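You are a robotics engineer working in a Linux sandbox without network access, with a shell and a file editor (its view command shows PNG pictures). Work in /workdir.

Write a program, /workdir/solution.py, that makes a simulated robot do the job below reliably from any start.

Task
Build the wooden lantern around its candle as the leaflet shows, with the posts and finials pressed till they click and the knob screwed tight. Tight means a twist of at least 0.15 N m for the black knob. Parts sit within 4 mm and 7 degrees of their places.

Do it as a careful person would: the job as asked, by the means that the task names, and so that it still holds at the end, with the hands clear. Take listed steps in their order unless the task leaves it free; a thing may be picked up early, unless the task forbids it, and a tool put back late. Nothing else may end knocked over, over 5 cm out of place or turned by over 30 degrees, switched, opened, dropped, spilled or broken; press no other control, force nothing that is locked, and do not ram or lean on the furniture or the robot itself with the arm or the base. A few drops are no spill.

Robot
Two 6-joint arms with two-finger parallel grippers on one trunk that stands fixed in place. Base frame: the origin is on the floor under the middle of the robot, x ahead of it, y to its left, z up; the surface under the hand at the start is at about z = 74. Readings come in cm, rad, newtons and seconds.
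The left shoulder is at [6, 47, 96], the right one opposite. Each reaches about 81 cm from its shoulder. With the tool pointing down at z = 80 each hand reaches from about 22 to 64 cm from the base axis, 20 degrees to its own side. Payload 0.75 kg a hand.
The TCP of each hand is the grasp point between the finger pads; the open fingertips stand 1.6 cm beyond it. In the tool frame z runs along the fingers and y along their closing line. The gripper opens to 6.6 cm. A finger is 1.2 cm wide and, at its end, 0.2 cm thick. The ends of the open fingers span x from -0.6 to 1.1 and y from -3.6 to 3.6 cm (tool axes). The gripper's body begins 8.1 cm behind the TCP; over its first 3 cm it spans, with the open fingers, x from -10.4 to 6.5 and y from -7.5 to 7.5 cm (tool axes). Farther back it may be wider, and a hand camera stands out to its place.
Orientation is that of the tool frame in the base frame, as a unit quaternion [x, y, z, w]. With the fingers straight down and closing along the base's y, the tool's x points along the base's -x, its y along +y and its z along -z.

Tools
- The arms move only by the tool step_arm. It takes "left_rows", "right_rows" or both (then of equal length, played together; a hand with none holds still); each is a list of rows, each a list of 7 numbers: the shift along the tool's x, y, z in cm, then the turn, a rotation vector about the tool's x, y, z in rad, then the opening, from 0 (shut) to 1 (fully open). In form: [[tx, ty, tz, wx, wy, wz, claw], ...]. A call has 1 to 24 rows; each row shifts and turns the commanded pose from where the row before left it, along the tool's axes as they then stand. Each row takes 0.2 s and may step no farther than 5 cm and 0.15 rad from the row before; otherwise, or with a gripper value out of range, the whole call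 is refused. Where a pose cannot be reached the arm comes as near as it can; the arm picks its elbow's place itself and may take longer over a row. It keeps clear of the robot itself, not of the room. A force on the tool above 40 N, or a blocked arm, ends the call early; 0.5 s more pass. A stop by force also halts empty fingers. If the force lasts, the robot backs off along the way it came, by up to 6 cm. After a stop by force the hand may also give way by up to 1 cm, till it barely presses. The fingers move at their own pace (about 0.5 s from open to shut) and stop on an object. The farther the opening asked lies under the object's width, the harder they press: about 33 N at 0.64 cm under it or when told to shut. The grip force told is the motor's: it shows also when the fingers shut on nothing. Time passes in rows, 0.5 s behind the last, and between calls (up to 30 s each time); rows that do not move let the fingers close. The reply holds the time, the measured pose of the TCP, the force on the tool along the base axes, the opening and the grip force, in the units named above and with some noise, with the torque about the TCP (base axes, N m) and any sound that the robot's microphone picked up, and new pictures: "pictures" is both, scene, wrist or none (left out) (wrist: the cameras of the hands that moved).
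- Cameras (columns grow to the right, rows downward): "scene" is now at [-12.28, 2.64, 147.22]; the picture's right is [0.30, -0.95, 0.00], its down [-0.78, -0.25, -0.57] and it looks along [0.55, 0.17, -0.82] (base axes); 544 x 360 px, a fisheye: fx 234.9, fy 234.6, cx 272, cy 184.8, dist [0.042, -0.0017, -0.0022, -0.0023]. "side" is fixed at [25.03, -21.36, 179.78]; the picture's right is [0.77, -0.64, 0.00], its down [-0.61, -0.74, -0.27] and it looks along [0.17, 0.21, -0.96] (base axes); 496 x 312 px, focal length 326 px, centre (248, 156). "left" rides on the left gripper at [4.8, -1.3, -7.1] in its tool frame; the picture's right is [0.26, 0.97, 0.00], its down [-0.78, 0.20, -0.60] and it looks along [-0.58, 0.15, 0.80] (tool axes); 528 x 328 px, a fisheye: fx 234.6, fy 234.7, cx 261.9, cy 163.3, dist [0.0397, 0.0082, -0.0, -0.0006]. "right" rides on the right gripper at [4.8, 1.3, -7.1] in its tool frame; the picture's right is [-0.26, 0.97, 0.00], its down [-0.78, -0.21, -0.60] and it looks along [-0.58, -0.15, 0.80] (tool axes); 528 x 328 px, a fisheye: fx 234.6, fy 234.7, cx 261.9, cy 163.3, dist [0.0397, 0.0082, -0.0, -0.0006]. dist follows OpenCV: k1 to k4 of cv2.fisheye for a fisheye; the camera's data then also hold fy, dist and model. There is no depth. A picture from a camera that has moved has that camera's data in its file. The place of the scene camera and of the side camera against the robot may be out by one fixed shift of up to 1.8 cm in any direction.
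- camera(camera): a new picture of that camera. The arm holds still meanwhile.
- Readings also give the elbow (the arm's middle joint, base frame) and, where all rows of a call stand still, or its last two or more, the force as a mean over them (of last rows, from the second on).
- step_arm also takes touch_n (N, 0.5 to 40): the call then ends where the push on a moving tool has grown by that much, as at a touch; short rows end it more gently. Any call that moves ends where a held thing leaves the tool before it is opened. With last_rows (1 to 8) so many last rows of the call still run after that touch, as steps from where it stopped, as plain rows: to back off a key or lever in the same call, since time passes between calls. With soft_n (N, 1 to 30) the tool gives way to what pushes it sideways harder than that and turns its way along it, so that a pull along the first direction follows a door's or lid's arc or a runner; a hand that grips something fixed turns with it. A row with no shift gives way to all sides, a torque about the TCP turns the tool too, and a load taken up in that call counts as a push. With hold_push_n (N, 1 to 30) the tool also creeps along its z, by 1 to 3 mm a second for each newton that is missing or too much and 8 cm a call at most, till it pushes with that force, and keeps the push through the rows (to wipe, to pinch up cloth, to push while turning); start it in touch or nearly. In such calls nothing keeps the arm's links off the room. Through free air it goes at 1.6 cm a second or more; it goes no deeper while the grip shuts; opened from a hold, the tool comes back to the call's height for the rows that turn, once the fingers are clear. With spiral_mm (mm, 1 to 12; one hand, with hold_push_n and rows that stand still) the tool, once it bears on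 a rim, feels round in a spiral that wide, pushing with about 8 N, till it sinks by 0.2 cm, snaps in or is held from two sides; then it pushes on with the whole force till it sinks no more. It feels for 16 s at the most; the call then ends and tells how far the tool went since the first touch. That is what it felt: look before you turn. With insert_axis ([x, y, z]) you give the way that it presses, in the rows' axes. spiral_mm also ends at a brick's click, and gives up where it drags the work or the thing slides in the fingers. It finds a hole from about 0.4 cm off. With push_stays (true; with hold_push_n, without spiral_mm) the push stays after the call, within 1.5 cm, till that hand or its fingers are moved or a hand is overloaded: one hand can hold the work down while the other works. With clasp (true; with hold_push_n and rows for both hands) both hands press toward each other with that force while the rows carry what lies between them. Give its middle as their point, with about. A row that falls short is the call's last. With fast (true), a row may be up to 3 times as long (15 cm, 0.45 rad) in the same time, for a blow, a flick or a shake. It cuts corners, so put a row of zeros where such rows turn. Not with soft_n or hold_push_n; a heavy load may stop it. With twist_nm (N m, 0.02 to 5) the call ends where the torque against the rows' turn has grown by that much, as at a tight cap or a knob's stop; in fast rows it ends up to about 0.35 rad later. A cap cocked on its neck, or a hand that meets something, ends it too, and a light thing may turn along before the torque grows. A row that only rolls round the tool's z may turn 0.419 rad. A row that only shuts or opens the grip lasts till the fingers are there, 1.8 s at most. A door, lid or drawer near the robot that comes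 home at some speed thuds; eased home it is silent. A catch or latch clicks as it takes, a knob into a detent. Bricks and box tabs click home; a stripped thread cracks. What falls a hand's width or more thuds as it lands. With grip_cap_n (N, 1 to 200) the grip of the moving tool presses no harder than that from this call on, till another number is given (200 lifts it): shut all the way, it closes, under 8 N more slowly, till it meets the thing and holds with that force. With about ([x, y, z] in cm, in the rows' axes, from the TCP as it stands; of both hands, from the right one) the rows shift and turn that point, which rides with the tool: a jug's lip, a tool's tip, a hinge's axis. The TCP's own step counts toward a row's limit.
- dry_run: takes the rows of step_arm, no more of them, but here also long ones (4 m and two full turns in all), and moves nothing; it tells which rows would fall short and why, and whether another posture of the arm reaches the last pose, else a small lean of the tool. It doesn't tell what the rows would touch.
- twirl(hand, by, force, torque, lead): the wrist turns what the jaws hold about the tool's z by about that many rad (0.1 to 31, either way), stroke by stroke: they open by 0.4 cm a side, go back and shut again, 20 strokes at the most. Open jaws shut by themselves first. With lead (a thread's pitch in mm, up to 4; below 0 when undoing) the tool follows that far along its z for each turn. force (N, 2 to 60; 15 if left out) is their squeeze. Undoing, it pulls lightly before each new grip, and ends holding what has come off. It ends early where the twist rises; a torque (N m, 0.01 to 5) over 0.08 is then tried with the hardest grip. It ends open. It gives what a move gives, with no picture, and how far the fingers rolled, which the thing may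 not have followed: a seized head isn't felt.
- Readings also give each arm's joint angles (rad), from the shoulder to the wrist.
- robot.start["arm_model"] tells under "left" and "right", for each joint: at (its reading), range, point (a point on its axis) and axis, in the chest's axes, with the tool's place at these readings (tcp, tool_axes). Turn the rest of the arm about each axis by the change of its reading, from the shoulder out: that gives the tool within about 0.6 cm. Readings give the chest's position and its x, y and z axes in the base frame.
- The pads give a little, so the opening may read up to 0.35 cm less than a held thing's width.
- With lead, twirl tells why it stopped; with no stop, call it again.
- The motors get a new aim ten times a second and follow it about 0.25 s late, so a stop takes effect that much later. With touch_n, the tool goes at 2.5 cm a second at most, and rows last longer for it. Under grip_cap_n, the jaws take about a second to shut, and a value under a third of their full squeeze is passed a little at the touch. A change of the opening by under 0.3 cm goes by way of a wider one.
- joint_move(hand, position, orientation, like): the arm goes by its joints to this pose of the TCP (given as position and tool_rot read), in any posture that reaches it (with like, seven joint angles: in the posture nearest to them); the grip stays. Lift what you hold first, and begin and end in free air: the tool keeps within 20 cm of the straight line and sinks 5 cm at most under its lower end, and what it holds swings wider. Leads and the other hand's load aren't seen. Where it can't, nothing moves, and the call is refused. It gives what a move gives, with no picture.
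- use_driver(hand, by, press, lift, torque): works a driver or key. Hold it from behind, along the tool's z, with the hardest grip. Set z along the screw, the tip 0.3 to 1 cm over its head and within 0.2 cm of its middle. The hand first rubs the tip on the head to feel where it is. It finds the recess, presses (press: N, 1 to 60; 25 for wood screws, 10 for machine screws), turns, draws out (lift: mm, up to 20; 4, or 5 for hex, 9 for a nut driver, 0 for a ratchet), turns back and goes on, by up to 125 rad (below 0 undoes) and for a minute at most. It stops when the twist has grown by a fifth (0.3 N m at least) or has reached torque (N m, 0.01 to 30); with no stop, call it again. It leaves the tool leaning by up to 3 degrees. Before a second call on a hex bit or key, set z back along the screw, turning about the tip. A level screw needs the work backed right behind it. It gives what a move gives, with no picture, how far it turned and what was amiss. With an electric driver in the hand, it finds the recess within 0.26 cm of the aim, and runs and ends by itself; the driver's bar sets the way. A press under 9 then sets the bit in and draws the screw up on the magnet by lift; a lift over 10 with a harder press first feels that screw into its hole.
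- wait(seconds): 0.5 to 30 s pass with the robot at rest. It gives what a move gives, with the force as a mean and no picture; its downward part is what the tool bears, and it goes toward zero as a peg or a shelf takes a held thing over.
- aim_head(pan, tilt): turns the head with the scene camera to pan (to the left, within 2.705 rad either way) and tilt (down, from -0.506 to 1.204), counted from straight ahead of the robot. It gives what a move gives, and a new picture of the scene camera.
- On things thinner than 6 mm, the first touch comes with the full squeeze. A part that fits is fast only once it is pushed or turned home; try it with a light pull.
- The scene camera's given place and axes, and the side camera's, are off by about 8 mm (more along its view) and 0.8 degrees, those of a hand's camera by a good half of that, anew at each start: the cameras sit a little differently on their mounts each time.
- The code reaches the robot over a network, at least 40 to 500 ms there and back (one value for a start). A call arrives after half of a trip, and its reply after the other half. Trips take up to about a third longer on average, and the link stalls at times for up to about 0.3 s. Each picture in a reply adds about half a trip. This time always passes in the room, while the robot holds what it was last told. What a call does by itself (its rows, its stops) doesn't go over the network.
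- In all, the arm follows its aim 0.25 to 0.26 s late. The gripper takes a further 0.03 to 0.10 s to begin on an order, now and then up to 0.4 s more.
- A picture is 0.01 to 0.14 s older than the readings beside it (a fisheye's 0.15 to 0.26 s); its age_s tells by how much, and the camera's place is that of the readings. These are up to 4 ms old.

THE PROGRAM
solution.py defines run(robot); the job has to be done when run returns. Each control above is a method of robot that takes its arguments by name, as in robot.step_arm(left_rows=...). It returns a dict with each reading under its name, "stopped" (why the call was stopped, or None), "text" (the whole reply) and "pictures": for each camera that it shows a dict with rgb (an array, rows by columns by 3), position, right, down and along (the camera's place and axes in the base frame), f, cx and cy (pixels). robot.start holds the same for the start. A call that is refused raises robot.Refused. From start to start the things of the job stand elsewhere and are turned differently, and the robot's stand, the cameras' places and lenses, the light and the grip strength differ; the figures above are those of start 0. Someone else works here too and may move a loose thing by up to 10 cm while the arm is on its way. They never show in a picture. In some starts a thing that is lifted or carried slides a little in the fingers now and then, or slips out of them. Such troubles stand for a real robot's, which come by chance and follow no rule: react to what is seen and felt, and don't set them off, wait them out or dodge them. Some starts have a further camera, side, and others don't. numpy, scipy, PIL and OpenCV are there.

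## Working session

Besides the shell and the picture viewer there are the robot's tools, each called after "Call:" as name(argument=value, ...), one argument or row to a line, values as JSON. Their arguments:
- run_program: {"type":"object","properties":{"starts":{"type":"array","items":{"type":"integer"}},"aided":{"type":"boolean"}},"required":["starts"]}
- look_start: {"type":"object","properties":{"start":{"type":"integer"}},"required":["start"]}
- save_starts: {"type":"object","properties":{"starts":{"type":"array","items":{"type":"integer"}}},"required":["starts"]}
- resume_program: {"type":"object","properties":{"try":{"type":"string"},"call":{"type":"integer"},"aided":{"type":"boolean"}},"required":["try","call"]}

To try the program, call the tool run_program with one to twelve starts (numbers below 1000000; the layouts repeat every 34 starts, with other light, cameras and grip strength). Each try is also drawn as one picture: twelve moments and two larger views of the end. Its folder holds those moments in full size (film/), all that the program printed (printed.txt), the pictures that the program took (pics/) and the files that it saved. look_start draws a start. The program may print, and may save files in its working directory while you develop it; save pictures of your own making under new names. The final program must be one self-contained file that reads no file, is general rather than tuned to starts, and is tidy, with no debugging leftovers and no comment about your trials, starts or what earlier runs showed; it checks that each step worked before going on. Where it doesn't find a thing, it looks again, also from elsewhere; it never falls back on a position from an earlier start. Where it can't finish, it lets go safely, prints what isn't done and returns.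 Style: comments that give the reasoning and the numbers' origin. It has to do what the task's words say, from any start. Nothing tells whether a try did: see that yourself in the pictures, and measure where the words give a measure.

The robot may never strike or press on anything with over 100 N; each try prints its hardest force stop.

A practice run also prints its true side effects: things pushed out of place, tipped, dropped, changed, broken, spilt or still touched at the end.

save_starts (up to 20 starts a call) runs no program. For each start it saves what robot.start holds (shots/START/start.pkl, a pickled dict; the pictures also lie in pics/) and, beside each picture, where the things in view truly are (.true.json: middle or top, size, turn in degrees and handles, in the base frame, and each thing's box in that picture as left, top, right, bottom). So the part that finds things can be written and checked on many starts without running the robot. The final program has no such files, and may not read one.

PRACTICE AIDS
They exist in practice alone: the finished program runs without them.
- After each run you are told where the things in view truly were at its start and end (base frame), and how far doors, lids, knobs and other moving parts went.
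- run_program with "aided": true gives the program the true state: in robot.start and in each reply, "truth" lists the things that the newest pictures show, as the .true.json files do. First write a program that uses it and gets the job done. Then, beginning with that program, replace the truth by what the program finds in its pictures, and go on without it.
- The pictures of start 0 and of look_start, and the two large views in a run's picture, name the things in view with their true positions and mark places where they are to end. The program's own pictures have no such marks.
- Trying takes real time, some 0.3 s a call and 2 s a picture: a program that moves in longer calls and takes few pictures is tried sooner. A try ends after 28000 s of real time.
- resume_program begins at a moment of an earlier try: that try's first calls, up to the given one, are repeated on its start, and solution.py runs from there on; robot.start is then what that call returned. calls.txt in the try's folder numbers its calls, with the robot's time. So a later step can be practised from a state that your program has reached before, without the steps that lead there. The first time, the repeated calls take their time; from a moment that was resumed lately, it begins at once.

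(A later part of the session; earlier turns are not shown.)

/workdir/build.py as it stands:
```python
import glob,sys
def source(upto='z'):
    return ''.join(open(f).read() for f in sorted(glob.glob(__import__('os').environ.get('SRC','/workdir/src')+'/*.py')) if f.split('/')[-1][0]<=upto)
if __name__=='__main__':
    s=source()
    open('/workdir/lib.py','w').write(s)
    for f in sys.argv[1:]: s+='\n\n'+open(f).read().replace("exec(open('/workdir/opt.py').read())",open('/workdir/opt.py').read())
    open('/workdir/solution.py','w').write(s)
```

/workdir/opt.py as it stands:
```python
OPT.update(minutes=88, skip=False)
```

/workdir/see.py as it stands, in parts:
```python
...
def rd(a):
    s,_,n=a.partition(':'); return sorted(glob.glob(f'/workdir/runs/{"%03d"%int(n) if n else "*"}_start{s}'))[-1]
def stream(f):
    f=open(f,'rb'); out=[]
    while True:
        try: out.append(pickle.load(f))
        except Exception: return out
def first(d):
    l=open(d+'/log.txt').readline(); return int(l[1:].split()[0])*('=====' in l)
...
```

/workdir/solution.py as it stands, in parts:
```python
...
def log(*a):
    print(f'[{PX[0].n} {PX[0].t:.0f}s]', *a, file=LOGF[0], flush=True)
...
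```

View /workdir/v/a.png

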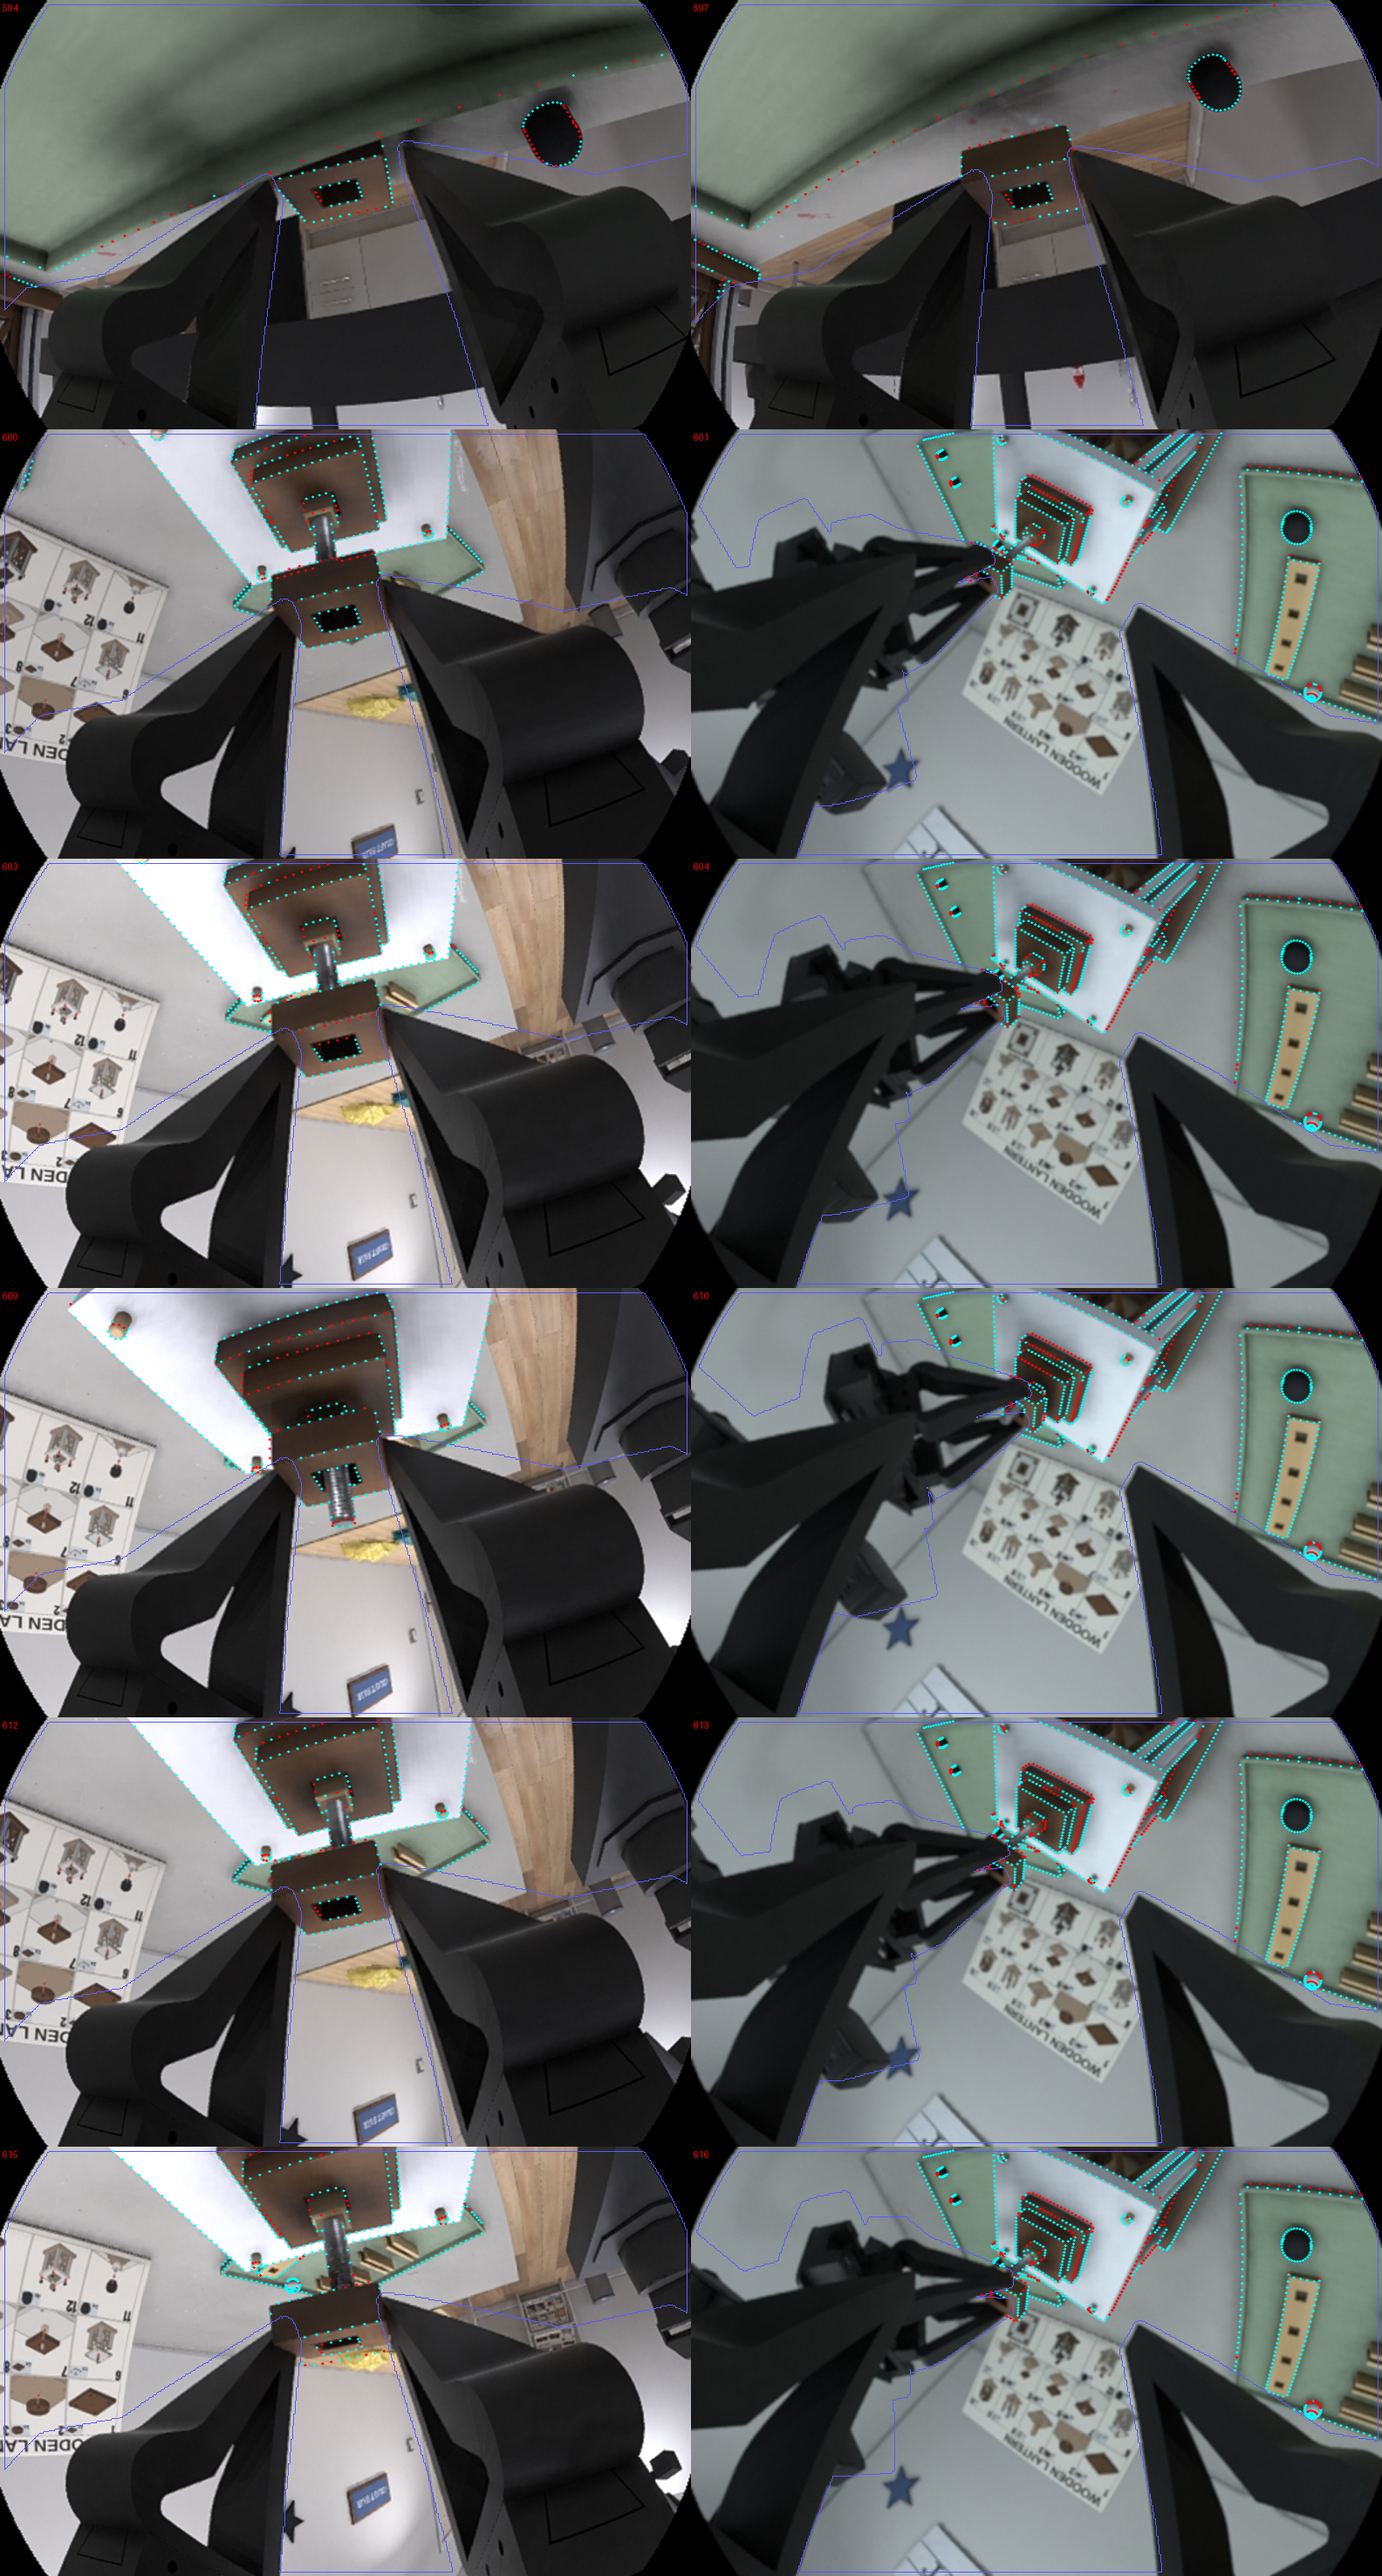

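```bash
cd /workdir; export OMP_NUM_THREADS=1; cat > u100.py <<'E'
import sys,numpy as np
from see import *
d=rd(sys.argv[1]); L=stream(d+'/log.pkl'); n0=first(d)
np.set_printoptions(precision=2,suppress=True,linewidth=200)
for n in range(int(sys.argv[2]),int(sys.argv[3])+1):
    e=L[n-n0]; r=e[2]
    kw={k:(np.array(v).sum(0) if 'rows' in k else v) for k,v in e[1].items()}
    s='right' if 'right_rows' in e[1] else 'left'
    if e[0]=='camera': continue
    print(n,e[0],kw,len(e[1].get(s+'_rows',[])),'|',r['stopped'],r[s+'_position'],r[s+'_ft_force'],r[s+'_finger_gap'], r[s+'_joint angles'] if 'q' in sys.argv else '')
    if 't' in sys.argv: print('    ',r['text'][:600])
E
timeout 100 python u100.py 163:030 602 618 q; cat src/f_hand.py
```

```text
602 step_arm {'right_rows': array([ 0.53, -0.18,  0.32,  0.01, -0.08, -0.  ,  0.  ]), 'pictures': 'none'} 10 | None [36.18, 6.73, 99.52] [0.9, 1.7, 3.4] 3.16 [1.023, 0.532, 0.0, 1.141, 0.143, 0.862, -0.23]
605 step_arm {'right_rows': array([ 0.36, -0.06,  0.47,  0.  ,  0.  ,  0.  ,  0.  ]), 'pictures': 'none'} 6 | None [36.22, 6.76, 98.91] [1.4, 1.0, 2.4] 3.16 [1.025, 0.538, 0.0, 1.152, 0.141, 0.848, -0.23]
606 step_arm {'right_rows': array([ 0.4 , -0.02,  0.57,  0.  ,  0.  ,  0.  ,  0.  ]), 'pictures': 'none'} 4 | None [36.19, 6.71, 98.21] [1.0, 2.3, 2.4] 3.16 [1.025, 0.539, 0.0, 1.173, 0.141, 0.827, -0.234]
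607 step_arm {'right_rows': array([ 0.58, -0.03,  0.82,  0.  ,  0.  ,  0.  ,  0.  ]), 'pictures': 'none'} 5 | None [36.26, 6.76, 97.2] [1.6, 0.9, 2.9] 3.16 [1.025, 0.548, 0.0, 1.192, 0.143, 0.798, -0.236]
608 step_arm {'right_rows': array([ 0.31, -0.02,  0.44,  0.  ,  0.  ,  0.  ,  0.  ]), 'pictures': 'none'} 3 | None [36.23, 6.78, 96.69] [0.0, 1.5, 2.4] 3.16 [1.025, 0.552, 0.0, 1.203, 0.148, 0.784, -0.243]
611 step_arm {'right_rows': array([-0.21,  0.18,  0.06, -0.01,  0.06, -0.  ,  0.  ]), 'pictures': 'none'} 10 | None [36.76, 6.95, 99.32] [0.1, -2.8, 18.2] 3.16 [1.023, 0.565, 0.0, 1.082, 0.12, 0.908, -0.206]
614 step_arm {'right_rows': array([ 0.69, -0.17, -0.13,  0.02, -0.16,  0.  ,  0.  ]), 'pictures': 'none'} 10 | None [36.98, 6.81, 99.1] [1.0, -2.2, 17.5] 3.17 [1.018, 0.476, 0.0, 1.309, 0.168, 0.6, -0.258]
617 step_arm {'right_rows': array([ 0.61, -0.31, -0.48,  0.03, -0.17,  0.  ,  0.  ]), 'pictures': 'none'} 10 | None [37.2, 6.53, 98.99] [1.3, 0.6, 16.1] 3.17 [1.012, 0.422, 0.0, 1.494, 0.314, 0.305, -0.4]
618 step_arm {'right_rows': array([-6.68, -0.32, -4.12,  0.01, -0.1 , -0.01,  0.  ]), 'pictures': 'none'} 8 | None [36.82, 6.84, 101.72] [2.4, 2.7, -3.4] 3.17 [1.023, 0.396, 0.0, 1.442, 0.244, 0.379, -0.337]


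# ---------------------------------------------------------------- one arm

def camera_pose(data):
    U, _, V = np.linalg.svd(np.array([data['right'], data['down'], data['along']]).T)
    return pose(data['position'], U @ V)


class Hand:
    """Moves one arm, whose joints trail their commands by friction and sag.

    A joint only follows once its command leads it by a certain angle. That lead is added to each
    command, for the direction that the joint is to go in, and is learnt anew from each free move.
    """
    # The leads in rad, measured on these arms: the middle between both directions and half their
    # difference, each as a constant and as a share of the joint's load.
    SAG = np.array([[0, -4, -4, 0, -1, 1], [0, -9.5, -8, 0, 0, 0]]) / 1000
    PLAY = np.array([[2.1, 3.5, 2.5, 1.2, 2, 1.2], [0, 7.5, 5, 0, 0, 0]]) / 1000
    SCATTER = np.array([1.2, 2, 2.5, 3, 3.5, 3]) / 1000   # of a lead from move to move
    STIFFNESS = np.array([70, 265, 240, 70, 190, 20])   # N m a rad, measured by pressing
    TICK = 0.00153   # the step of the joint readings
    OPEN = 6.6

    def __init__(self, robot, world, side, hands, heard):
        self.robot, self.side, self.hands, self.heard = robot, side, hands, heard
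        start = robot.start
        self.wrist = Wrist(world, side, self.angles(start))
        mount = inverse(self.told(start)) @ camera_pose(start['pictures'][side])
        self.camera = Camera(world, mount, [0.35, 0.35, 0.5] + [0.006] * 3, self.wrist)   # the task's mounting error
        self.fingers = Thing(world, 'fingers', pose(), [0.08] * 3 + [0.002] * 3, self.wrist)
        self.claw, self.squeeze, self.held = 1.0, 200, None
        self.way = self.downwards = np.zeros(6)   # each joint's last direction, and the one towards the seat at hand
        self.learnt = np.zeros((6, 2))   # for each joint: more sag, more play
        self.unsure = np.tile(np.diag([0.003, 0.002]) ** 2, (6, 1, 1))
        self.read(start)
        self.assume(self.q)
        self.window = Picture(start['pictures'][side], self.camera)
        self.hide(self.window)
        self.window.free = cv2.erode(self.window.free, np.ones((21, 21)))   # aims miss by some 10 px

    def told(self, reply):
        return pose(reply[f'{self.side}_position'], Rotation.from_quat(reply[f'{self.side}_tool_rot']).as_matrix())

    def angles(self, reply):
        """The joint angles. They read in steps of 1.5 mrad; the tool's pose is told more finely and fills these in."""
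        q = np.array(reply[f'{self.side}_joint angles'])[READINGS] * SIGNS[self.side]
        weights = 0.0005 / np.repeat([0.01, 0.0007], 3)
        slopes = np.vstack([jacobian(self.side, q) * weights[:, None], np.eye(6)])
        misses = np.pad(step_to(self.told(reply), linkage(self.side, q)[0]) * weights, (0, 6))
        return q + np.linalg.lstsq(slopes, misses, rcond=None)[0]

    @property
    def q(self):
        return self.wrist.q

    def read(self, reply):
        q = self.angles(reply)
        if abs(q - self.q).max() > 0.0006:   # less than that is the readings' own noise
            self.wrist.read(q)
        self.gap = reply[f'{self.side}_finger_gap']
        self.twist = -self.told(reply)[:3, 2] @ reply[f'{self.side}_torque']   # against a forward roll

    def call(self, tool, **arguments):
        try:
            reply = getattr(self.robot, tool)(**arguments)
        except self.robot.Refused as refusal:
            self.assume(self.q)
            raise Trouble(f'{tool} was refused: {refusal}') from None
        for hand in self.hands.values() if tool != 'camera' else ():
            hand.read(reply)
        self.heard += [sound for line in re.findall('heard: (.*)', reply['text']) for sound in line.split(', ')]
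        return reply

    def pose(self, q=None):
        """Where the fingers truly are, now or at the readings q."""
        return self.wrist.pose(q) @ self.fingers.local()

    def posture(self, T):
        """Roughly the readings at any number of poses; good enough to judge their strain."""
        errors = self.wrist.world.x[self.wrist.errors]
        return joints_for(self.side, pose(-errors[9:12]) @ T) - errors[:6]

    def joints(self, T, near=None):
        """The readings at which the fingers truly have the pose T, by Newton's method."""
        q = self.posture(T) if near is None else near
        for _ in range(6):
            miss = step_to(T, self.pose(q))
            if norm(miss * [1, 1, 1, 20, 20, 20]) < 0.005:
                break
            q = q + np.clip(np.linalg.solve(jacobian(self.side, q), miss), -0.3, 0.3)
        if norm(miss[:3]) > 0.1 or q[2] < CRANK + 0.2 or q[4] < 0.12 or (q < LOWEST).any() or (q > HIGHEST).any():
            raise Trouble(f'the {self.side} hand cannot reach there')
        return q

    def grips(self, part):
        """Whether the shut fingers have the part between them; the task says that the pads give by up to 0.35 cm."""
        return max(GRIPS[part.kind][2] - 0.5, 0.2) < self.gap < GRIPS[part.kind][2] + 0.2

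    def balls(self, gap=None):
        load = self.held and (self.held.shape, inverse(self.pose()) @ self.held.pose())
        return bulk(self.gap if gap is None else gap, load)

    def solids(self, q=None):
        """The hand and forearm as obstacles for the other hand."""
        _, points, axes = linkage(self.side, self.q if q is None else q)
        forearm = pose(points[2], np.c_[cross(axes[2], axes[3]), axes[2], axes[3]])
        return [(SHAPES['gripper'], self.pose(q)), (SHAPES['fingers'], self.pose(q)), (SHAPES['forearm'], forearm)]

    def lead(self, q, way):
        load = loads(self.side, q)
        return (self.SAG[0] + self.SAG[1] * load + self.learnt[:, 0]
                + way * (self.PLAY[0] + self.PLAY[1] * abs(load) + self.learnt[:, 1]))

    def learn(self, before, asked):
        """A small Kalman filter for each joint. One that has stuck shows only that it needs more than it got."""
        surprise = self.command - self.q - self.lead(self.q, self.way)
        stuck = abs(self.q - before) < 0.5 * self.TICK
        self.unsure += np.diag([0.0006, 0.0002]) ** 2 * (1 + 10 * min(norm(self.q - before), 1))
        for k in np.flatnonzero(asked & ~(stuck & (surprise * self.way < 0))):
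            lever = np.array([1, self.way[k]])
            gain = self.unsure[k] @ lever / (lever @ self.unsure[k] @ lever + self.SCATTER[k] ** 2)
            self.learnt[k] += gain * np.clip(surprise[k] + stuck[k] * self.way[k] * self.TICK, -0.01, 0.01)
            self.unsure[k] -= np.outer(gain, lever @ self.unsure[k])

    def rows(self, command):
        """The rows from the last command to this one, each within the tool's limits.

        The robot keeps steps to 0.01 cm and 0.01 degree; they are rounded here, or the remainders would add up.
        """
        count, rows = int(apart(self.aim, linkage(self.side, command)[0]) / 3.6) + 1, []
        for q in np.linspace(self.command, command, count + 1)[1:]:
            step = step_to(inverse(self.aim) @ linkage(self.side, q)[0], pose())
            shift, spin = step[:3].round(2), np.radians(np.degrees(step[3:]).round(2))
            self.aim = self.aim @ pose(shift, turn(spin))
            rows.append([*shift.tolist(), *spin.tolist(), self.claw])
        self.command = command
        return rows

    def play(self, rows, **options):
        for k in range(0, len(rows), 24):
            reply = self.call('step_arm', **{f'{self.side}_rows': rows[k:k + 24]}, pictures='none', **options)
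            if reply['stopped'] or 'out of reach' in reply['text']:
                self.assume(self.q)
                raise Trouble(f'the {self.side} arm was stopped: {reply["stopped"] or "out of reach"}')

    def follow(self, path, free=True, start=None, rest=1):
        """Takes the joints through the readings of the path, and rests for some rows. Only a free move teaches their leads."""
        rows, before, moved = [], self.q, np.zeros(6, bool)
        at = self.q if start is None else start
        for q in path:
            going = abs(q - at) > 0.5 * self.TICK
            self.way, at, moved = np.where(going, np.sign(q - at), self.way), np.where(going, q, at), moved | going
            rows += self.rows(np.where(moved, q + self.lead(q, self.way), self.command))
        self.meant = path[-1]
        self.play(rows + [row for _ in range(rest) for row in self.rows(self.command)])
        if free:
            self.learn(before, moved)

    def line(self, T, step, q=None, slow=True, needed=1.0):
        """Readings along the straight line to T, from here or from the readings q, slowing down towards its end.

        Beyond the share of it that is needed, the line ends where the arm's reach does.
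        """
        start, path, done = self.pose(q), [self.q if q is None else q], 0.0
        length = apart(start, T) + 1e-6
        while done < length:
            done = min(done + min(step, 0.12 + 0.5 * (length - done) if slow else step), length)
            try:
                path.append(self.joints(nudged(start, step_to(T, start) * done / length), path[-1]))
            except Trouble:
                if done <= needed * length:
                    raise
                break
        return path[1:]

    def move(self, T, step=1.0, within=0.3, tries=3):
        """Goes straight to T through free air, and makes good what is missing."""
        for _ in range(tries):
            self.follow(self.line(T, step))
            if apart(self.pose(), T) < within:
                return

    def open(self, gap, squeeze=200):
        """Sets the fingers' gap, and the most that they may squeeze with in N; 200 is no limit."""
        claw = float(np.clip(gap / self.OPEN, 0, 1))
        if (claw, squeeze) != (self.claw, self.squeeze):
            self.claw, self.squeeze = claw, squeeze
            self.play(self.rows(self.command) + self.rows(self.command), grip_cap_n=squeeze)

    def roll(self, angle, free=True):
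        """Takes the last joint alone to this reading."""
        self.follow(np.linspace(self.meant, [*self.meant[:5], angle], 3)[1:], free, self.meant)

    def hover(self, T, tries):
        """Comes down to T from just above it, with every joint wound up in the way that it takes downwards.

        That repeats to half a millimetre. The leads become the mean of what these tries have needed.
        Tells whether the way was free: in free air the hand ends at most half a centimetre high.
        """
        q = self.joints(T, self.q)
        down = -np.linalg.inv(jacobian(self.side, q))[:, 2]
        self.way = self.downwards = self.downwards if tries else np.where(down < 0, -1.0, 1.0)
        above = q - 0.5 * down - 0.005 * self.way
        back, forth = (above + self.lead(q, sign * self.way) for sign in (-1, 1))
        commands = [(self.command + back) / 2, back, back, (back + forth) / 2, *np.linspace(forth, forth + q - above, 5)]
        self.meant = q
        self.play([row for command in commands + commands[-1:] for row in self.rows(command)])
        free = (self.pose() - T)[2, 3] < 0.55
        self.learnt[:, 0] += free * (q - self.q) / (min(tries, 2) + 1.2)
        return free

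    def sink(self, depth, step, rest=1):
        """Goes on straight down from where the last move was meant to end; returns how far it is held up."""
        path = self.line(shifted(self.pose(self.meant), -depth * UP), step, self.meant, slow=False)
        self.follow(path, False, self.meant, rest)
        return self.pose()[2, 3] - self.pose(self.meant)[2, 3]

    def wiggle(self, radius):
        """Circles twice round where the last move was meant to end; returns how far the hand is still held up."""
        T = self.pose(self.meant)
        ring = [self.joints(shifted(T, radius * about_z(angle)[0]), self.meant) for angle in np.arange(6) * np.pi / 3]
        self.follow(2 * ring + [self.meant], False, self.meant)
        return (self.pose() - T)[2, 3]

    def press(self, force):
        """Presses down that much harder for a moment, by loading each joint with its share of the force."""
        before, more = self.command, -force * jacobian(self.side, self.q)[2] / 100 / self.STIFFNESS
        self.play([row for share in (0.3, 0.7, 1, 1, 1, 1, 1, 0.7, 0.3, 0, 0, 0) for row in self.rows(before + share * more)])

    def assume(self, command):
        self.command, self.meant, self.aim = command, self.q, linkage(self.side, command)[0]

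    def reckon(self):
        """Gives the arm a command that is known here: rows only tell it steps from its last one."""
        self.assume(self.q + self.lead(self.q, np.zeros(6)))
        self.call('joint_move', hand=self.side, position=self.aim[:3, 3].tolist(),
                  orientation=Rotation.from_matrix(self.aim[:3, :3]).as_quat().tolist(),
                  like=np.insert(self.command * SIGNS[self.side], 2, 0).tolist())

    def sees(self, poses, points):
        """Which of the points the camera would show beside the open fingers, from each of the hand's poses."""
        cameras = poses @ self.camera.local()
        spots = self.window.pixels(carry(self.window.T, (points - cameras[:, None, :3, 3]) @ cameras[:, :3, :3]))
        return self.window.has(self.window.free, spots)

    def hide(self, picture):
        """Leaves this hand and its forearm out of the picture."""
        own = picture.camera is self.camera
        for side in (-1, 1):
            corners = [carry(self.pose(), section) for section in finger_corners(self.gap, side)]
            for near, far in zip(corners, corners[1:]):
                picture.blot(picture.free, np.vstack([near, far]), 3 if own else 1)
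        for shape, T in [] if own else self.solids()[::2]:
            for block in shape.blocks:
                corners = carry(T, box_corners(*block))
                if (carry(inverse(picture.T), corners)[:, 2] > 1).all():
                    picture.blot(picture.free, corners, 2)
```

```bash
cd /workdir; export OMP_NUM_THREADS=1; cat > u101.py <<'E'
import sys,numpy as np
from see import *
d=rd(sys.argv[1]); L=stream(d+'/log.pkl'); n0=first(d)
np.set_printoptions(precision=3,suppress=True,linewidth=200)
for n in map(int,sys.argv[2:]):
    e=L[n-n0]; r=e[2]
    for k,v in e[1].items(): print(k, np.array(v))
    print(r['text'])
E
timeout 100 python u101.py 163:030 608 611; cat exp/inject.py; grep -n "hover" harness.py
```

```text
right_rows [[ 0.18  -0.02   0.24   0.001  0.    -0.     0.   ]
 [ 0.13   0.     0.2   -0.    -0.     0.001  0.   ]
 [ 0.     0.     0.    -0.     0.     0.     0.   ]]
pictures none
time: 1077.6
left_position: [30.09, 18.13, 104.91]
left_tool_rot: [0.186, 0.894, -0.343, 0.221]
left_ft_force: [-0.2, 0.3, -0.5]
left_torque: [-0.04, 0.01, 0.0]
left_finger_gap: 6.56
left_finger_force: 0.1
left_joint angles: [0.674, -0.358, 0.0, 2.196, 0.67, 0.651, -0.145]
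left_elbow: [1.91, 50.05, 126.28]
right_position: [36.23, 6.78, 96.69]
right_tool_rot: [-0.536, 0.788, 0.173, 0.25]
right_ft_force: [0.0, 1.5, 2.4]
right_torque: [-0.16, 0.04, 0.04]
right_finger_gap: 3.16
right_finger_force: 26.7
right_joint angles: [1.025, 0.552, 0.0, 1.203, 0.148, 0.784, -0.243]
right_elbow: [16.72, -29.32, 118.17]
right joints allow a turn about the tool's z of: [3.316, -2.793]
chest position: [0.01, 0.01, 96.0]
chest axes: [[1.0, 0.0, 0.0], [0.0, 1.0, 0.0], [0.0, 0.0, 1.0]]
head pan, tilt: [0.0, 0.901]
right_rows [[-1.16  -0.32  -1.4    0.007  0.009 -0.001  0.   ]
 [-1.05  -0.35  -1.51   0.009  0.009  0.     0.   ]
 [-0.     0.     0.    -0.     0.    -0.     0.   ]
 [ 0.77   0.25   1.07  -0.008  0.021  0.003  0.   ]
 [ 0.77   0.23   1.06  -0.008  0.021  0.003  0.   ]
 [ 0.11   0.1    0.21  -0.002  0.001 -0.001  0.   ]
 [ 0.12   0.09   0.21  -0.002  0.001 -0.001  0.   ]
 [ 0.11   0.09   0.21  -0.002  0.001 -0.001  0.   ]
 [ 0.12   0.09   0.21  -0.002  0.001 -0.001  0.   ]
 [ 0.     0.    -0.     0.    -0.     0.     0.   ]]
pictures none
time: 1081.1
left_position: [30.09, 18.13, 104.91]
left_tool_rot: [0.186, 0.894, -0.343, 0.221]
left_ft_force: [0.4, 0.1, 0.7]
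left_torque: [-0.03, -0.01, 0.01]
left_finger_gap: 6.56
left_finger_force: 0.0
left_joint angles: [0.674, -0.358, 0.0, 2.196, 0.67, 0.651, -0.145]
left_elbow: [1.91, 50.05, 126.28]
right_position: [36.76, 6.95, 99.32]
right_tool_rot: [-0.533, 0.794, 0.166, 0.242]
right_ft_force: [0.1, -2.8, 18.2]
right_torque: [-0.3, 0.21, 0.07]
right_finger_gap: 3.16
right_finger_force: 27.0
right_joint angles: [1.023, 0.565, 0.0, 1.082, 0.12, 0.908, -0.206]
right_elbow: [17.06, -29.14, 118.13]
right joints allow a turn about the tool's z of: [3.142, -2.793]
chest position: [-0.01, -0.01, 96.0]
chest axes: [[1.0, 0.0, 0.0002], [0.0, 1.0, 0.0002], [-0.0002, -0.0002, 1.0]]
head pan, tilt: [0.0, 0.901]
OPT.update(minutes=42, skip=False, steps=18)
_add = Builder.add
def _add2(b, kind):
    if kind == 'candle' and not OPT.get('laid') and b.world.of('candle'):
        OPT['laid'] = 1; c = b.world.of('candle')[0]; room = Room(b.bench.placed([c]))
        rng = np.random.default_rng(int(abs(c.pose()[0, 3]) * 100))
        for _, T in sorted(b.planner.spots(c, room), key=lambda o: o[0] + abs(o[1][0, 3] - 45) / 8)[:8]:
            seat = Seat('candle', None, on_side('candle', T[:3, 3], rng.uniform(1.2, 5.1)))
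            try: plan = b.planner.plan(c, seat)
            except Trouble: continue
            if plan.seat is seat:
                b.carry_out(plan); raise Missing(c)
    _add(b, kind)
Builder.add = _add2
_hover, _aside, _place = Hand.hover, Seat.aside, World.place
def _hover2(h, T, n):
    r = _hover(h, T, n)
    if h.held and h.held.kind == 'knob' and n < 2:
        if n == 1: h.sink(0.8, 0.15); h.sink(-0.65, 0.15)
        OPT['bias'] = 0.3
    return r
Hand.hover = _hover2
Seat.aside = lambda s, p, aim=0: _aside(s, p, aim) + OPT.get('bias', 0)
hook(Fitter, 'caught', lambda *a: OPT.update(bias=0), lambda r, f, h, s: s.screwed and log('CAUGHT', r))
hook(World, 'place', None, lambda r, *a: log('place', r))
85:hook(Hand, 'hover', None, lambda r, h, T, n: log('hover' + '!' * (not r), n, miss(h.held), 'aim', ints((T @ h.held.local() - OPT['seat'].pose())[:2, 3] * 100)) if h.held else 0)
```

```bash
cd /workdir; export OMP_NUM_THREADS=1; cat rp.py | head -40; cat > u102.py <<'E'
import sys,numpy as np
from see import *
from scipy.spatial.transform import Rotation as R
d=rd(sys.argv[1]); L=stream(d+'/log.pkl'); n0=first(d); s=sys.argv[2]
np.set_printoptions(precision=2,suppress=True,linewidth=200)
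p=None
for k,e in enumerate(L):
    n=k+n0; r=e[2]
    if e[0]=='joint_move' and e[1]['hand']==s: p=np.array(e[1]['position']); M=R.from_quat(e[1]['orientation']).as_matrix(); zs=[p[2]]
    elif s+'_rows' in e[1] and p is not None:
        zs=[]
        for row in e[1][s+'_rows']:
            p=p+M@row[:3]; M=M@R.from_rotvec(row[3:6]).as_matrix(); zs.append(p[2])
    else: continue
    if int(sys.argv[3])<=n<=int(sys.argv[4]): print(n,e[0][:5],np.array(r[s+'_position']),'cmd-act',p-r[s+'_position'],'max cmd z %.2f'%max(zs),r[s+'_ft_force'])
E
timeout 100 python u102.py 163:030 right 586 630
```

```text
# replay of a recorded run through the present code: replay('42', from_cp, to_call) -> builder, {call: picture}
import build,sys,time,pickle,os,glob,traceback,types
from see import rd,pics
from PIL import Image
src=build.source()+'\n'+open('/workdir/harness.py').read().replace("exec(open('/workdir/opt.py').read())","")
exec(compile(src,'/workdir/lib_rp','exec')); open('/workdir/lib_rp','w').write(src)
class Done(BaseException): pass
class Replay:
    class Refused(Exception): pass
    def __init__(s,d,n,to):
        s.L,s.n0,s.P=pics(d); s.n=n; s.to=to; s.start=s.get(n)
    def get(s,n):
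        r=dict(s.L[n-s.n0][2]); r['pictures']={c:{**p,'rgb':np.array(Image.open(s.P[n][c]).convert('RGB'))} for c,p in r['pictures'].items()}; return r
    def __getattr__(s,name):
        def call(**k):
            s.n+=1
            if s.n>s.to or s.n-s.n0>=len(s.L): raise Done('end')
            if s.L[s.n-s.n0][0]!=name: raise Done(f'diverged at {s.n}: {name} / {s.L[s.n-s.n0][0]}')
            return s.get(s.n)
        return call
def load(a,n,to=10**9):
    global DOTS
    d=rd(a); os.makedirs('/tmp/rp',exist_ok=True); os.chdir('/tmp/rp'); LOGF[:]=[open('log.txt','w')]; DOTS=open('dots.pkl','wb'); B[:]=[]
    PX[:]=[Proxy(Replay(d,n,to),n)]; B.append(Un(open(f'{d}/cp{n}.pkl','rb')).load()); return B[0]
SEEN={}
def keep(p,bench,hand,*a,**k): p.poses={t:t.pose() for t in bench.world.things}; p.hand=hand.pose(); p.rgb=PX[0].r.get(PX[0].n)['pictures'][hand.side]['rgb']; SEEN[PX[0].n]=p
hook(Bench,'look',None,keep)
def replay(a,n,to=10**9):
    b=load(a,n,to); SEEN.clear()
    try: b.build()
    except (Done,Trouble) as e: print('stopped',PX[0].n,repr(e))
    os.chdir('/workdir'); return b,dict(SEEN)
def panel(p,things=None,box=None,sc=3,gamma=.8,label=''):
    im=(255*(p.rgb/255.)**gamma).astype(np.uint8)
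    pts=[(s.spots,s.hit&(abs(((s.found-s.spots)*s.across).sum(1))<1.1) if hasattr(s,'found') and len(s.found)==len(s.spots) else np.zeros(s.count,bool)) for t,s in p.sights.items() if (things is None or t in things) and s.count and hasattr(s,'spots')]
    if box is None:
        a=np.vstack([x for x,_ in pts]); c=(a.min(0)+a.max(0))/2; h=max((a.max(0)-a.min(0)).max()/2+15,40); box=[*(c-h),*(c+h)]; sc=500/(2*h)
    x0,y0,x1,y1=box; M=np.array([[sc,0,(0.5-x0)*sc-.5],[0,sc,(0.5-y0)*sc-.5]]); size=(int((x1-x0)*sc+.5),int((y1-y0)*sc+.5))
    im=cv2.warpAffine(im,M,size,flags=cv2.INTER_CUBIC); fr=cv2.warpAffine(p.free,M,size,flags=cv2.INTER_NEAREST)
    cv2.drawContours(im,cv2.findContours(fr,cv2.RETR_LIST,cv2.CHAIN_APPROX_NONE)[0],-1,(90,90,255),1)
587 step_ [ 38.93 -20.77  88.01] cmd-act [0.08 0.13 1.26] max cmd z 107.05 [7.5, 4.8, -2.5]
588 step_ [ 35.61 -27.47  85.76] cmd-act [0.16 0.08 0.97] max cmd z 88.59 [6.5, 3.8, -2.5]
590 step_ [ 35.59 -27.47  85.78] cmd-act [0.18 0.08 0.95] max cmd z 86.73 [5.8, 3.7, -3.0]
591 step_ [ 31.62 -26.63  77.88] cmd-act [-0.04  0.12  0.07] max cmd z 84.47 [2.5, 0.9, 2.8]
593 step_ [ 30.47 -26.54  75.82] cmd-act [-0.03  0.16  0.09] max cmd z 77.26 [1.6, 0.2, 4.0]
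595 step_ [ 30.5  -26.45  75.8 ] cmd-act [-0.06  0.07  0.11] max cmd z 75.91 [3.8, 1.8, 6.5]
596 step_ [ 30.47 -26.43  78.29] cmd-act [0.22 0.17 0.86] max cmd z 79.15 [4.9, 2.7, -4.5]
598 step_ [ 37.82  -1.49 100.51] cmd-act [0.27 0.24 0.81] max cmd z 101.32 [-5.5, -8.5, -4.1]
599 step_ [ 35.9    6.79 100.03] cmd-act [-0.04  0.18  0.61] max cmd z 108.37 [-0.5, 0.3, 2.2]
602 step_ [36.18  6.73 99.52] cmd-act [-0.11  0.18  0.55] max cmd z 103.62 [0.9, 1.7, 3.4]
605 step_ [36.22  6.76 98.91] cmd-act [-0.1   0.11  0.57] max cmd z 100.02 [1.4, 1.0, 2.4]
606 step_ [36.19  6.71 98.21] cmd-act [-0.05  0.17  0.57] max cmd z 99.17 [1.0, 2.3, 2.4]
607 step_ [36.26  6.76 97.2 ] cmd-act [-0.1   0.12  0.58] max cmd z 98.47 [1.6, 0.9, 2.9]
608 step_ [36.23  6.78 96.69] cmd-act [-0.05  0.1   0.55] max cmd z 97.48 [0.0, 1.5, 2.4]
611 step_ [36.76  6.95 99.32] cmd-act [-0.7   0.08 -2.01] max cmd z 100.89 [0.1, -2.8, 18.2]
614 step_ [36.98  6.81 99.1 ] cmd-act [-0.77 -0.02 -2.15] max cmd z 100.47 [1.0, -2.2, 17.5]
617 step_ [37.2   6.53 98.99] cmd-act [-0.75 -0.14 -2.21] max cmd z 100.23 [1.3, 0.6, 16.1]
618 step_ [ 36.82   6.84 101.72] cmd-act [-0.03  0.12  2.86] max cmd z 104.58 [2.4, 2.7, -3.4]
620 joint [ 36.81   6.83 101.76] cmd-act [0.08 0.13 1.78] max cmd z 103.54 [-1.0, -1.4, -1.8]
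621 step_ [ 36.86   6.85 101.09] cmd-act [0.01 0.07 0.58] max cmd z 101.97 [1.8, 2.3, 2.1]
622 step_ [ 36.8    6.87 100.51] cmd-act [0.1  0.05 0.55] max cmd z 101.37 [1.1, 1.5, 2.8]
623 step_ [36.87  6.93 99.87] cmd-act [ 0.06 -0.02  0.6 ] max cmd z 100.76 [0.2, 1.7, 3.7]
624 step_ [36.86  6.86 99.31] cmd-act [0.09 0.05 0.55] max cmd z 100.16 [0.7, 1.8, 3.2]
625 step_ [36.89  6.9  99.02] cmd-act [0.09 0.01 0.24] max cmd z 99.56 [-1.5, -2.5, 5.4]
626 step_ [36.99  7.02 99.  ] cmd-act [ 0.02 -0.12 -0.34] max cmd z 98.96 [0.9, 1.3, 9.5]
627 step_ [37.04  7.12 99.14] cmd-act [-0.03 -0.22 -0.48] max cmd z 98.66 [1.7, 1.5, 0.5]
628 step_ [37.03  7.12 99.13] cmd-act [-0.02 -0.22 -0.47] max cmd z 98.66 [1.6, 0.7, 0.3]
629 joint [37.04  7.08 99.1 ] cmd-act [0.1  0.23 1.87] max cmd z 100.97 [-1.4, -2.6, -1.7]
```

```bash
cd /workdir; export OMP_NUM_THREADS=1; grep -n "===== knob" runs/030_start114/log.txt; awk '/===== knob/{f=1} f' runs/030_start114/log.txt | head -90; echo; awk '/===== knob/{f=1} f' runs/030_start117/log.txt | head -40; ls runs/030_start163/cp*; ls exp
```

```text
569:[764 1542s] ===== knob cpu 71 min 32
[764 1542s] ===== knob cpu 71 min 32
[764 1542s] plan knob left cost 0.4 tilt 0.0 open 4.3 lean 0.00 [44.69 56.98 73.99] -> [34.7   6.76 95.94] q [ 0.55  1.86 -0.05  0.73  2.32] [ 0.52  1.09 -0.05  1.54 -2.42]
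[770 1567s] look l 0.81 knob 0.87/42 off [  0.02  -0.1  -11.24]
[773 1572s] look l 0.75 knob 0.95/40 off [ 0.03  0.2  -2.41]
[775 1574s] look l 0.78 knob 0.95/41 off [ 0.03 -0.05 -0.03]
[776 1577s] shut 2.88 6
[777 1579s] shut 2.82 200
[779 1581s] look l 0.70 knob 1.00/21  in -9,-7,-3
[782 1593s] look l 0.89 knob 1.00/21 miss 4,-2,198/-1,1,0 in -14,-4,-3
[783 1593s] look r 0.88 knob 0.85/17 miss 5,-6,200/-16,2,0 in -11,-6,12
[784 1597s] hover 0 miss 13,0,110/0,-2,0 aim 0,0
[785 1597s] look l 0.88 knob 1.00/23 miss 14,0,110/-8,-3,0 in -10,-5,20
[785 1597s] trace roof 0.86 0,-2,1,-2,1,-1
[785 1597s] place [ 0.29 -6.34 16.34]
[786 1599s] sink -0.37 up -0.03 miss 7,16,152/-4,0,0
[787 1599s] look l 0.85 knob 0.96/23 miss 7,16,152/-9,-1,0 in -9,-5,25
[787 1599s] trace roof 0.83 0,-1,0,-2,1,-1
[787 1599s] place [ 0.23 -6.77 16.57]
[787 1599s] CAUGHT False
[788 1603s] hover 1 miss -11,-4,142/-2,5,0 aim 0,0
[789 1605s] sink 0.80 up 0.60 miss 1,1,88/-9,-4,0
[790 1607s] sink -0.65 up 0.23 miss 0,9,116/-6,-5,0
[791 1607s] look l 0.84 knob 0.88/24 miss 1,-3,95/-11,-5,0 in -8,-5,31
[791 1607s] trace roof 0.85 1,-2,9,-1,1,0
[791 1607s] place [ 0.18 -6.27 16.13]
[792 1610s] sink -0.68 up -0.12 miss -2,12,131/-7,-2,0
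[793 1610s] look l 0.85 knob 0.80/25 miss 0,0,87/-3,-5,0 in -8,-4,37
[793 1610s] trace roof 0.87 0,-1,2,-1,0,-1
[793 1610s] place [ 0.19 -6.36 16.04]
[793 1610s] CAUGHT False
[794 1613s] hover 2 miss -15,-4,114/-6,-1,0 aim 0,0
[795 1613s] look l 0.84 knob 0.84/25 miss 0,-5,88/-11,-4,0 in -7,-4,44
[796 1613s] trace knob 0.74 -21,0,-75,0,8,0
[796 1613s] trace base 0.48 75,-13,0,-1,1,-5
[796 1613s] look r 0.62 knob 0.93/9 miss 2,11,167/-16,-4,0 in -26,-83,49 LOW roof 0.19/121 LOW larg 0.14/32 LOW smal 0.18/33 LOW bead 0.10/28
[797 1613s] trace knob 0.92 27,0,78,0,37,0
[797 1613s] look l 0.87 knob 0.92/26 miss 0,-12,87/-59,-1,1 in 0,-4,93
[797 1613s] trace roof 0.86 0,0,2,2,0,-1
[797 1613s] place [ 0.17 -6.32 16.08]
[798 1621s] sink -0.43 up 0.38 miss 3,13,182/-57,0,1
[799 1621s] trace base 0.81 1,24,1,7,0,-2
[799 1621s] look l 0.66 knob 0.93/27 miss 6,13,89/-52,1,1 in 0,-3,94
[799 1621s] trace roof 0.84 1,31,5,4,2,0
[799 1621s] place [ 0.17 -6.34 16.06]
[800 1623s] sink 0.45 up 0.28 miss 16,0,56/-60,-3,1
[800 1623s] CAUGHT True
[802 1633s] roll 2.60 twist 0.06 lag 6 base yaw -0.113
[805 1644s] roll -2.60 twist -0.01 lag -2 base yaw -0.113
[807 1647s] trace base 0.24 1,80,1,0,-1,142
[807 1647s] trace base 0.22 -5,150,0,0,0,68
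[807 1647s] look l 0.26 knob 0.08/38  LOW roof 0.06/53 LOW larg 0.11/36 LOW bead 0.09/22
[808 1647s] trace base 0.46 16,-23,0,-1,1,-25
[808 1647s] look r 0.54 knob 0.44/13  LOW post 0.17/36 LOW roof 0.21/121 LOW larg 0.18/33
[809 1662s] centred 0 height 0.82 off [ 0.03  0.05 -0.09]
[810 1664s] shut 2.62 12
[811 1666s] sink 0.27 up 0.07 
[813 1676s] roll 2.60 twist 0.03 lag 6 base yaw -0.083
[816 1687s] roll -2.60 twist -0.01 lag -3 base yaw -0.083
[818 1690s] trace base 0.40 -64,67,1,5,-2,99
[818 1690s] trace base 0.25 -55,34,1,0,0,84
[818 1690s] look l 0.30 knob 0.13/38  LOW roof 0.20/54 LOW larg 0.06/35 LOW bead 0.00/16
[819 1690s] trace base 0.53 -16,24,1,3,-1,49
[819 1690s] look r 0.62 knob 0.63/14  LOW post 0.25/38
[820 1704s] centred 1 height 0.76 off [-0.09 -0.01 -0.02]
[821 1706s] shut 2.64 12
[822 1708s] sink 0.27 up -0.35 
[824 1718s] roll 2.60 twist 0.00 lag 2 base yaw -0.037
[827 1730s] roll -2.60 twist -0.04 lag -4 base yaw -0.037
[829 1732s] trace base 0.47 -2,83,0,6,-1,-11
[829 1732s] look l 0.54 knob 0.34/38  LOW bead 0.05/20
[830 1732s] trace base 0.51 10,56,1,6,0,-51
[830 1732s] look r 0.68 knob 0.24/12 
[831 1744s] centred 2 height 0.85 off [-0.02  0.06 -0.19]
[832 1746s] shut 2.91 12
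[833 1748s] sink 0.27 up -0.08 
[835 1758s] roll 2.60 twist 0.03 lag 8 base yaw -0.002
[838 1769s] roll -2.60 twist -0.03 lag -6 base yaw -0.002
[840 1772s] trace base 0.50 1,19,1,7,-1,6
[840 1772s] look l 0.57 knob 0.69/39 
[841 1772s] trace base 0.57 19,-16,1,4,-1,-44
[841 1772s] look r 0.69 knob 0.39/15 
[844 1789s] centred 3 height 0.72 off [-0.06 -0.17 -0.1 ]
[845 1791s] shut 2.81 12
[846 1793s] sink 0.27 up -0.08 
[848 1803s] roll 2.60 twist 0.06 lag 7 base yaw -0.007
[851 1814s] roll -2.60 twist -0.00 lag -3 base yaw -0.007
[853 1817s] look l 0.63 knob 0.68/38 
[854 1817s] trace base 0.56 3,-17,1,3,-1,-37
[854 1817s] look r 0.69 knob 0.43/15 
[857 1830s] centred 4 height 0.47 off [ 0.01 -0.03  0.02]

[800 1446s] ===== knob cpu 78 min 31
[800 1446s] plan knob left cost 6.6 tilt 0.1 open 4.3 lean 0.00 [43.2  21.29 74.48] -> [36.09  0.9  95.91] q [ 0.69  1.57  0.06  0.98 -2.5 ] [ 0.65  0.87 -0.02  1.54  0.01]
[806 1470s] look l 0.75 knob 0.95/38 off [  0.16  -0.17 -10.91]
[809 1475s] look l 0.79 knob 0.98/40 off [-0.1  -0.29 -2.57]
[811 1477s] look l 0.72 knob 0.85/46 off [ 0.01 -0.05 -0.01]
[812 1480s] shut 2.88 6
[813 1481s] shut 2.79 200
[815 1483s] look l 0.73 knob 0.92/25  in 1,9,-2
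[818 1494s] look l 0.88 knob 0.88/25 miss -9,4,208/17,9,0 in -1,16,19
[819 1494s] look r 0.82 knob 0.62/18 miss -8,3,206/17,9,0 in -2,18,20
[820 1498s] hover 0 miss -9,-1,103/3,0,0 aim 0,0
[821 1498s] look l 0.83 knob 0.88/26 miss -6,0,104/4,2,0 in -2,19,22
[821 1498s] trace roof 0.76 -1,-1,-1,3,-2,0
[821 1498s] place [ 0.69 -6.81 14.9 ]
[822 1500s] sink -0.30 up 0.10 miss -4,-4,159/4,2,0
[823 1500s] look l 0.83 knob 0.92/26 miss -2,-5,157/7,5,0 in -2,19,26
[823 1500s] trace roof 0.74 -1,0,1,3,-3,1
[823 1500s] place [ 0.72 -7.22 15.22]
[823 1500s] CAUGHT False
[824 1504s] hover 1 miss -5,1,95/0,4,0 aim 0,0
[825 1506s] sink 0.80 up 0.59 miss -8,-6,87/-9,-2,0
[826 1508s] sink -0.65 up 0.03 miss -6,-11,96/0,3,0
[827 1508s] look l 0.82 knob 0.88/26 miss -1,-3,89/-1,1,0 in -2,20,26
[827 1508s] trace roof 0.75 -1,-1,2,2,2,2
[827 1508s] place [ 0.68 -6.79 14.69]
[828 1510s] sink -0.48 up -0.26 miss -5,6,109/3,2,0
[829 1510s] look l 0.81 knob 0.88/26 miss -3,-1,99/2,1,0 in -2,20,26
[829 1510s] trace roof 0.75 -3,3,10,3,2,2
[829 1510s] place [ 0.68 -6.79 14.7 ]
[829 1510s] CAUGHT False
[830 1514s] hover 2 miss -9,7,91/6,4,0 aim 0,0
[831 1514s] look l 0.85 knob 0.88/26 miss -3,1,90/5,4,0 in -2,20,25
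[832 1514s] trace knob 0.71 -12,0,-14,0,-56,0
[832 1514s] look r 0.77 knob 0.79/14 miss 3,-8,103/-37,-24,0 in -15,8,-25
[833 1517s] sink 0.69 up 0.31 miss 2,-13,86/-45,-29,-1
[834 1517s] look l 0.84 knob 0.88/25 miss -1,0,81/-16,-7,0 in -4,20,10
[835 1517s] look r 0.79 knob 0.85/19 miss -1,0,81/-16,-8,0 in -5,20,10
[836 1520s] roll 0.92 twist 0.07 lag 2 base yaw -0.200
[838 1526s] roll -0.88 twist -0.04 lag 1 base yaw -0.200
[840 1529s] look l 0.87 knob 0.93/41 
runs/030_start163/cp0.pkl
runs/030_start163/cp121.pkl
runs/030_start163/cp142.pkl
runs/030_start163/cp178.pkl
runs/030_start163/cp209.pkl
runs/030_start163/cp240.pkl
runs/030_start163/cp275.pkl
runs/030_start163/cp29.pkl
runs/030_start163/cp306.pkl
runs/030_start163/cp352.pkl
runs/030_start163/cp389.pkl
runs/030_start163/cp426.pkl
runs/030_start163/cp469.pkl
runs/030_start163/cp506.pkl
runs/030_start163/cp543.pkl
runs/030_start163/cp586.pkl
runs/030_start163/cp630.pkl
runs/030_start163/cp634.pkl
runs/030_start163/cp88.pkl
base0.py
base1.py
inject.py
opt_full.py
opt_plain.py
opt_squeeze.py
t_drag.py
t_survey.py
```

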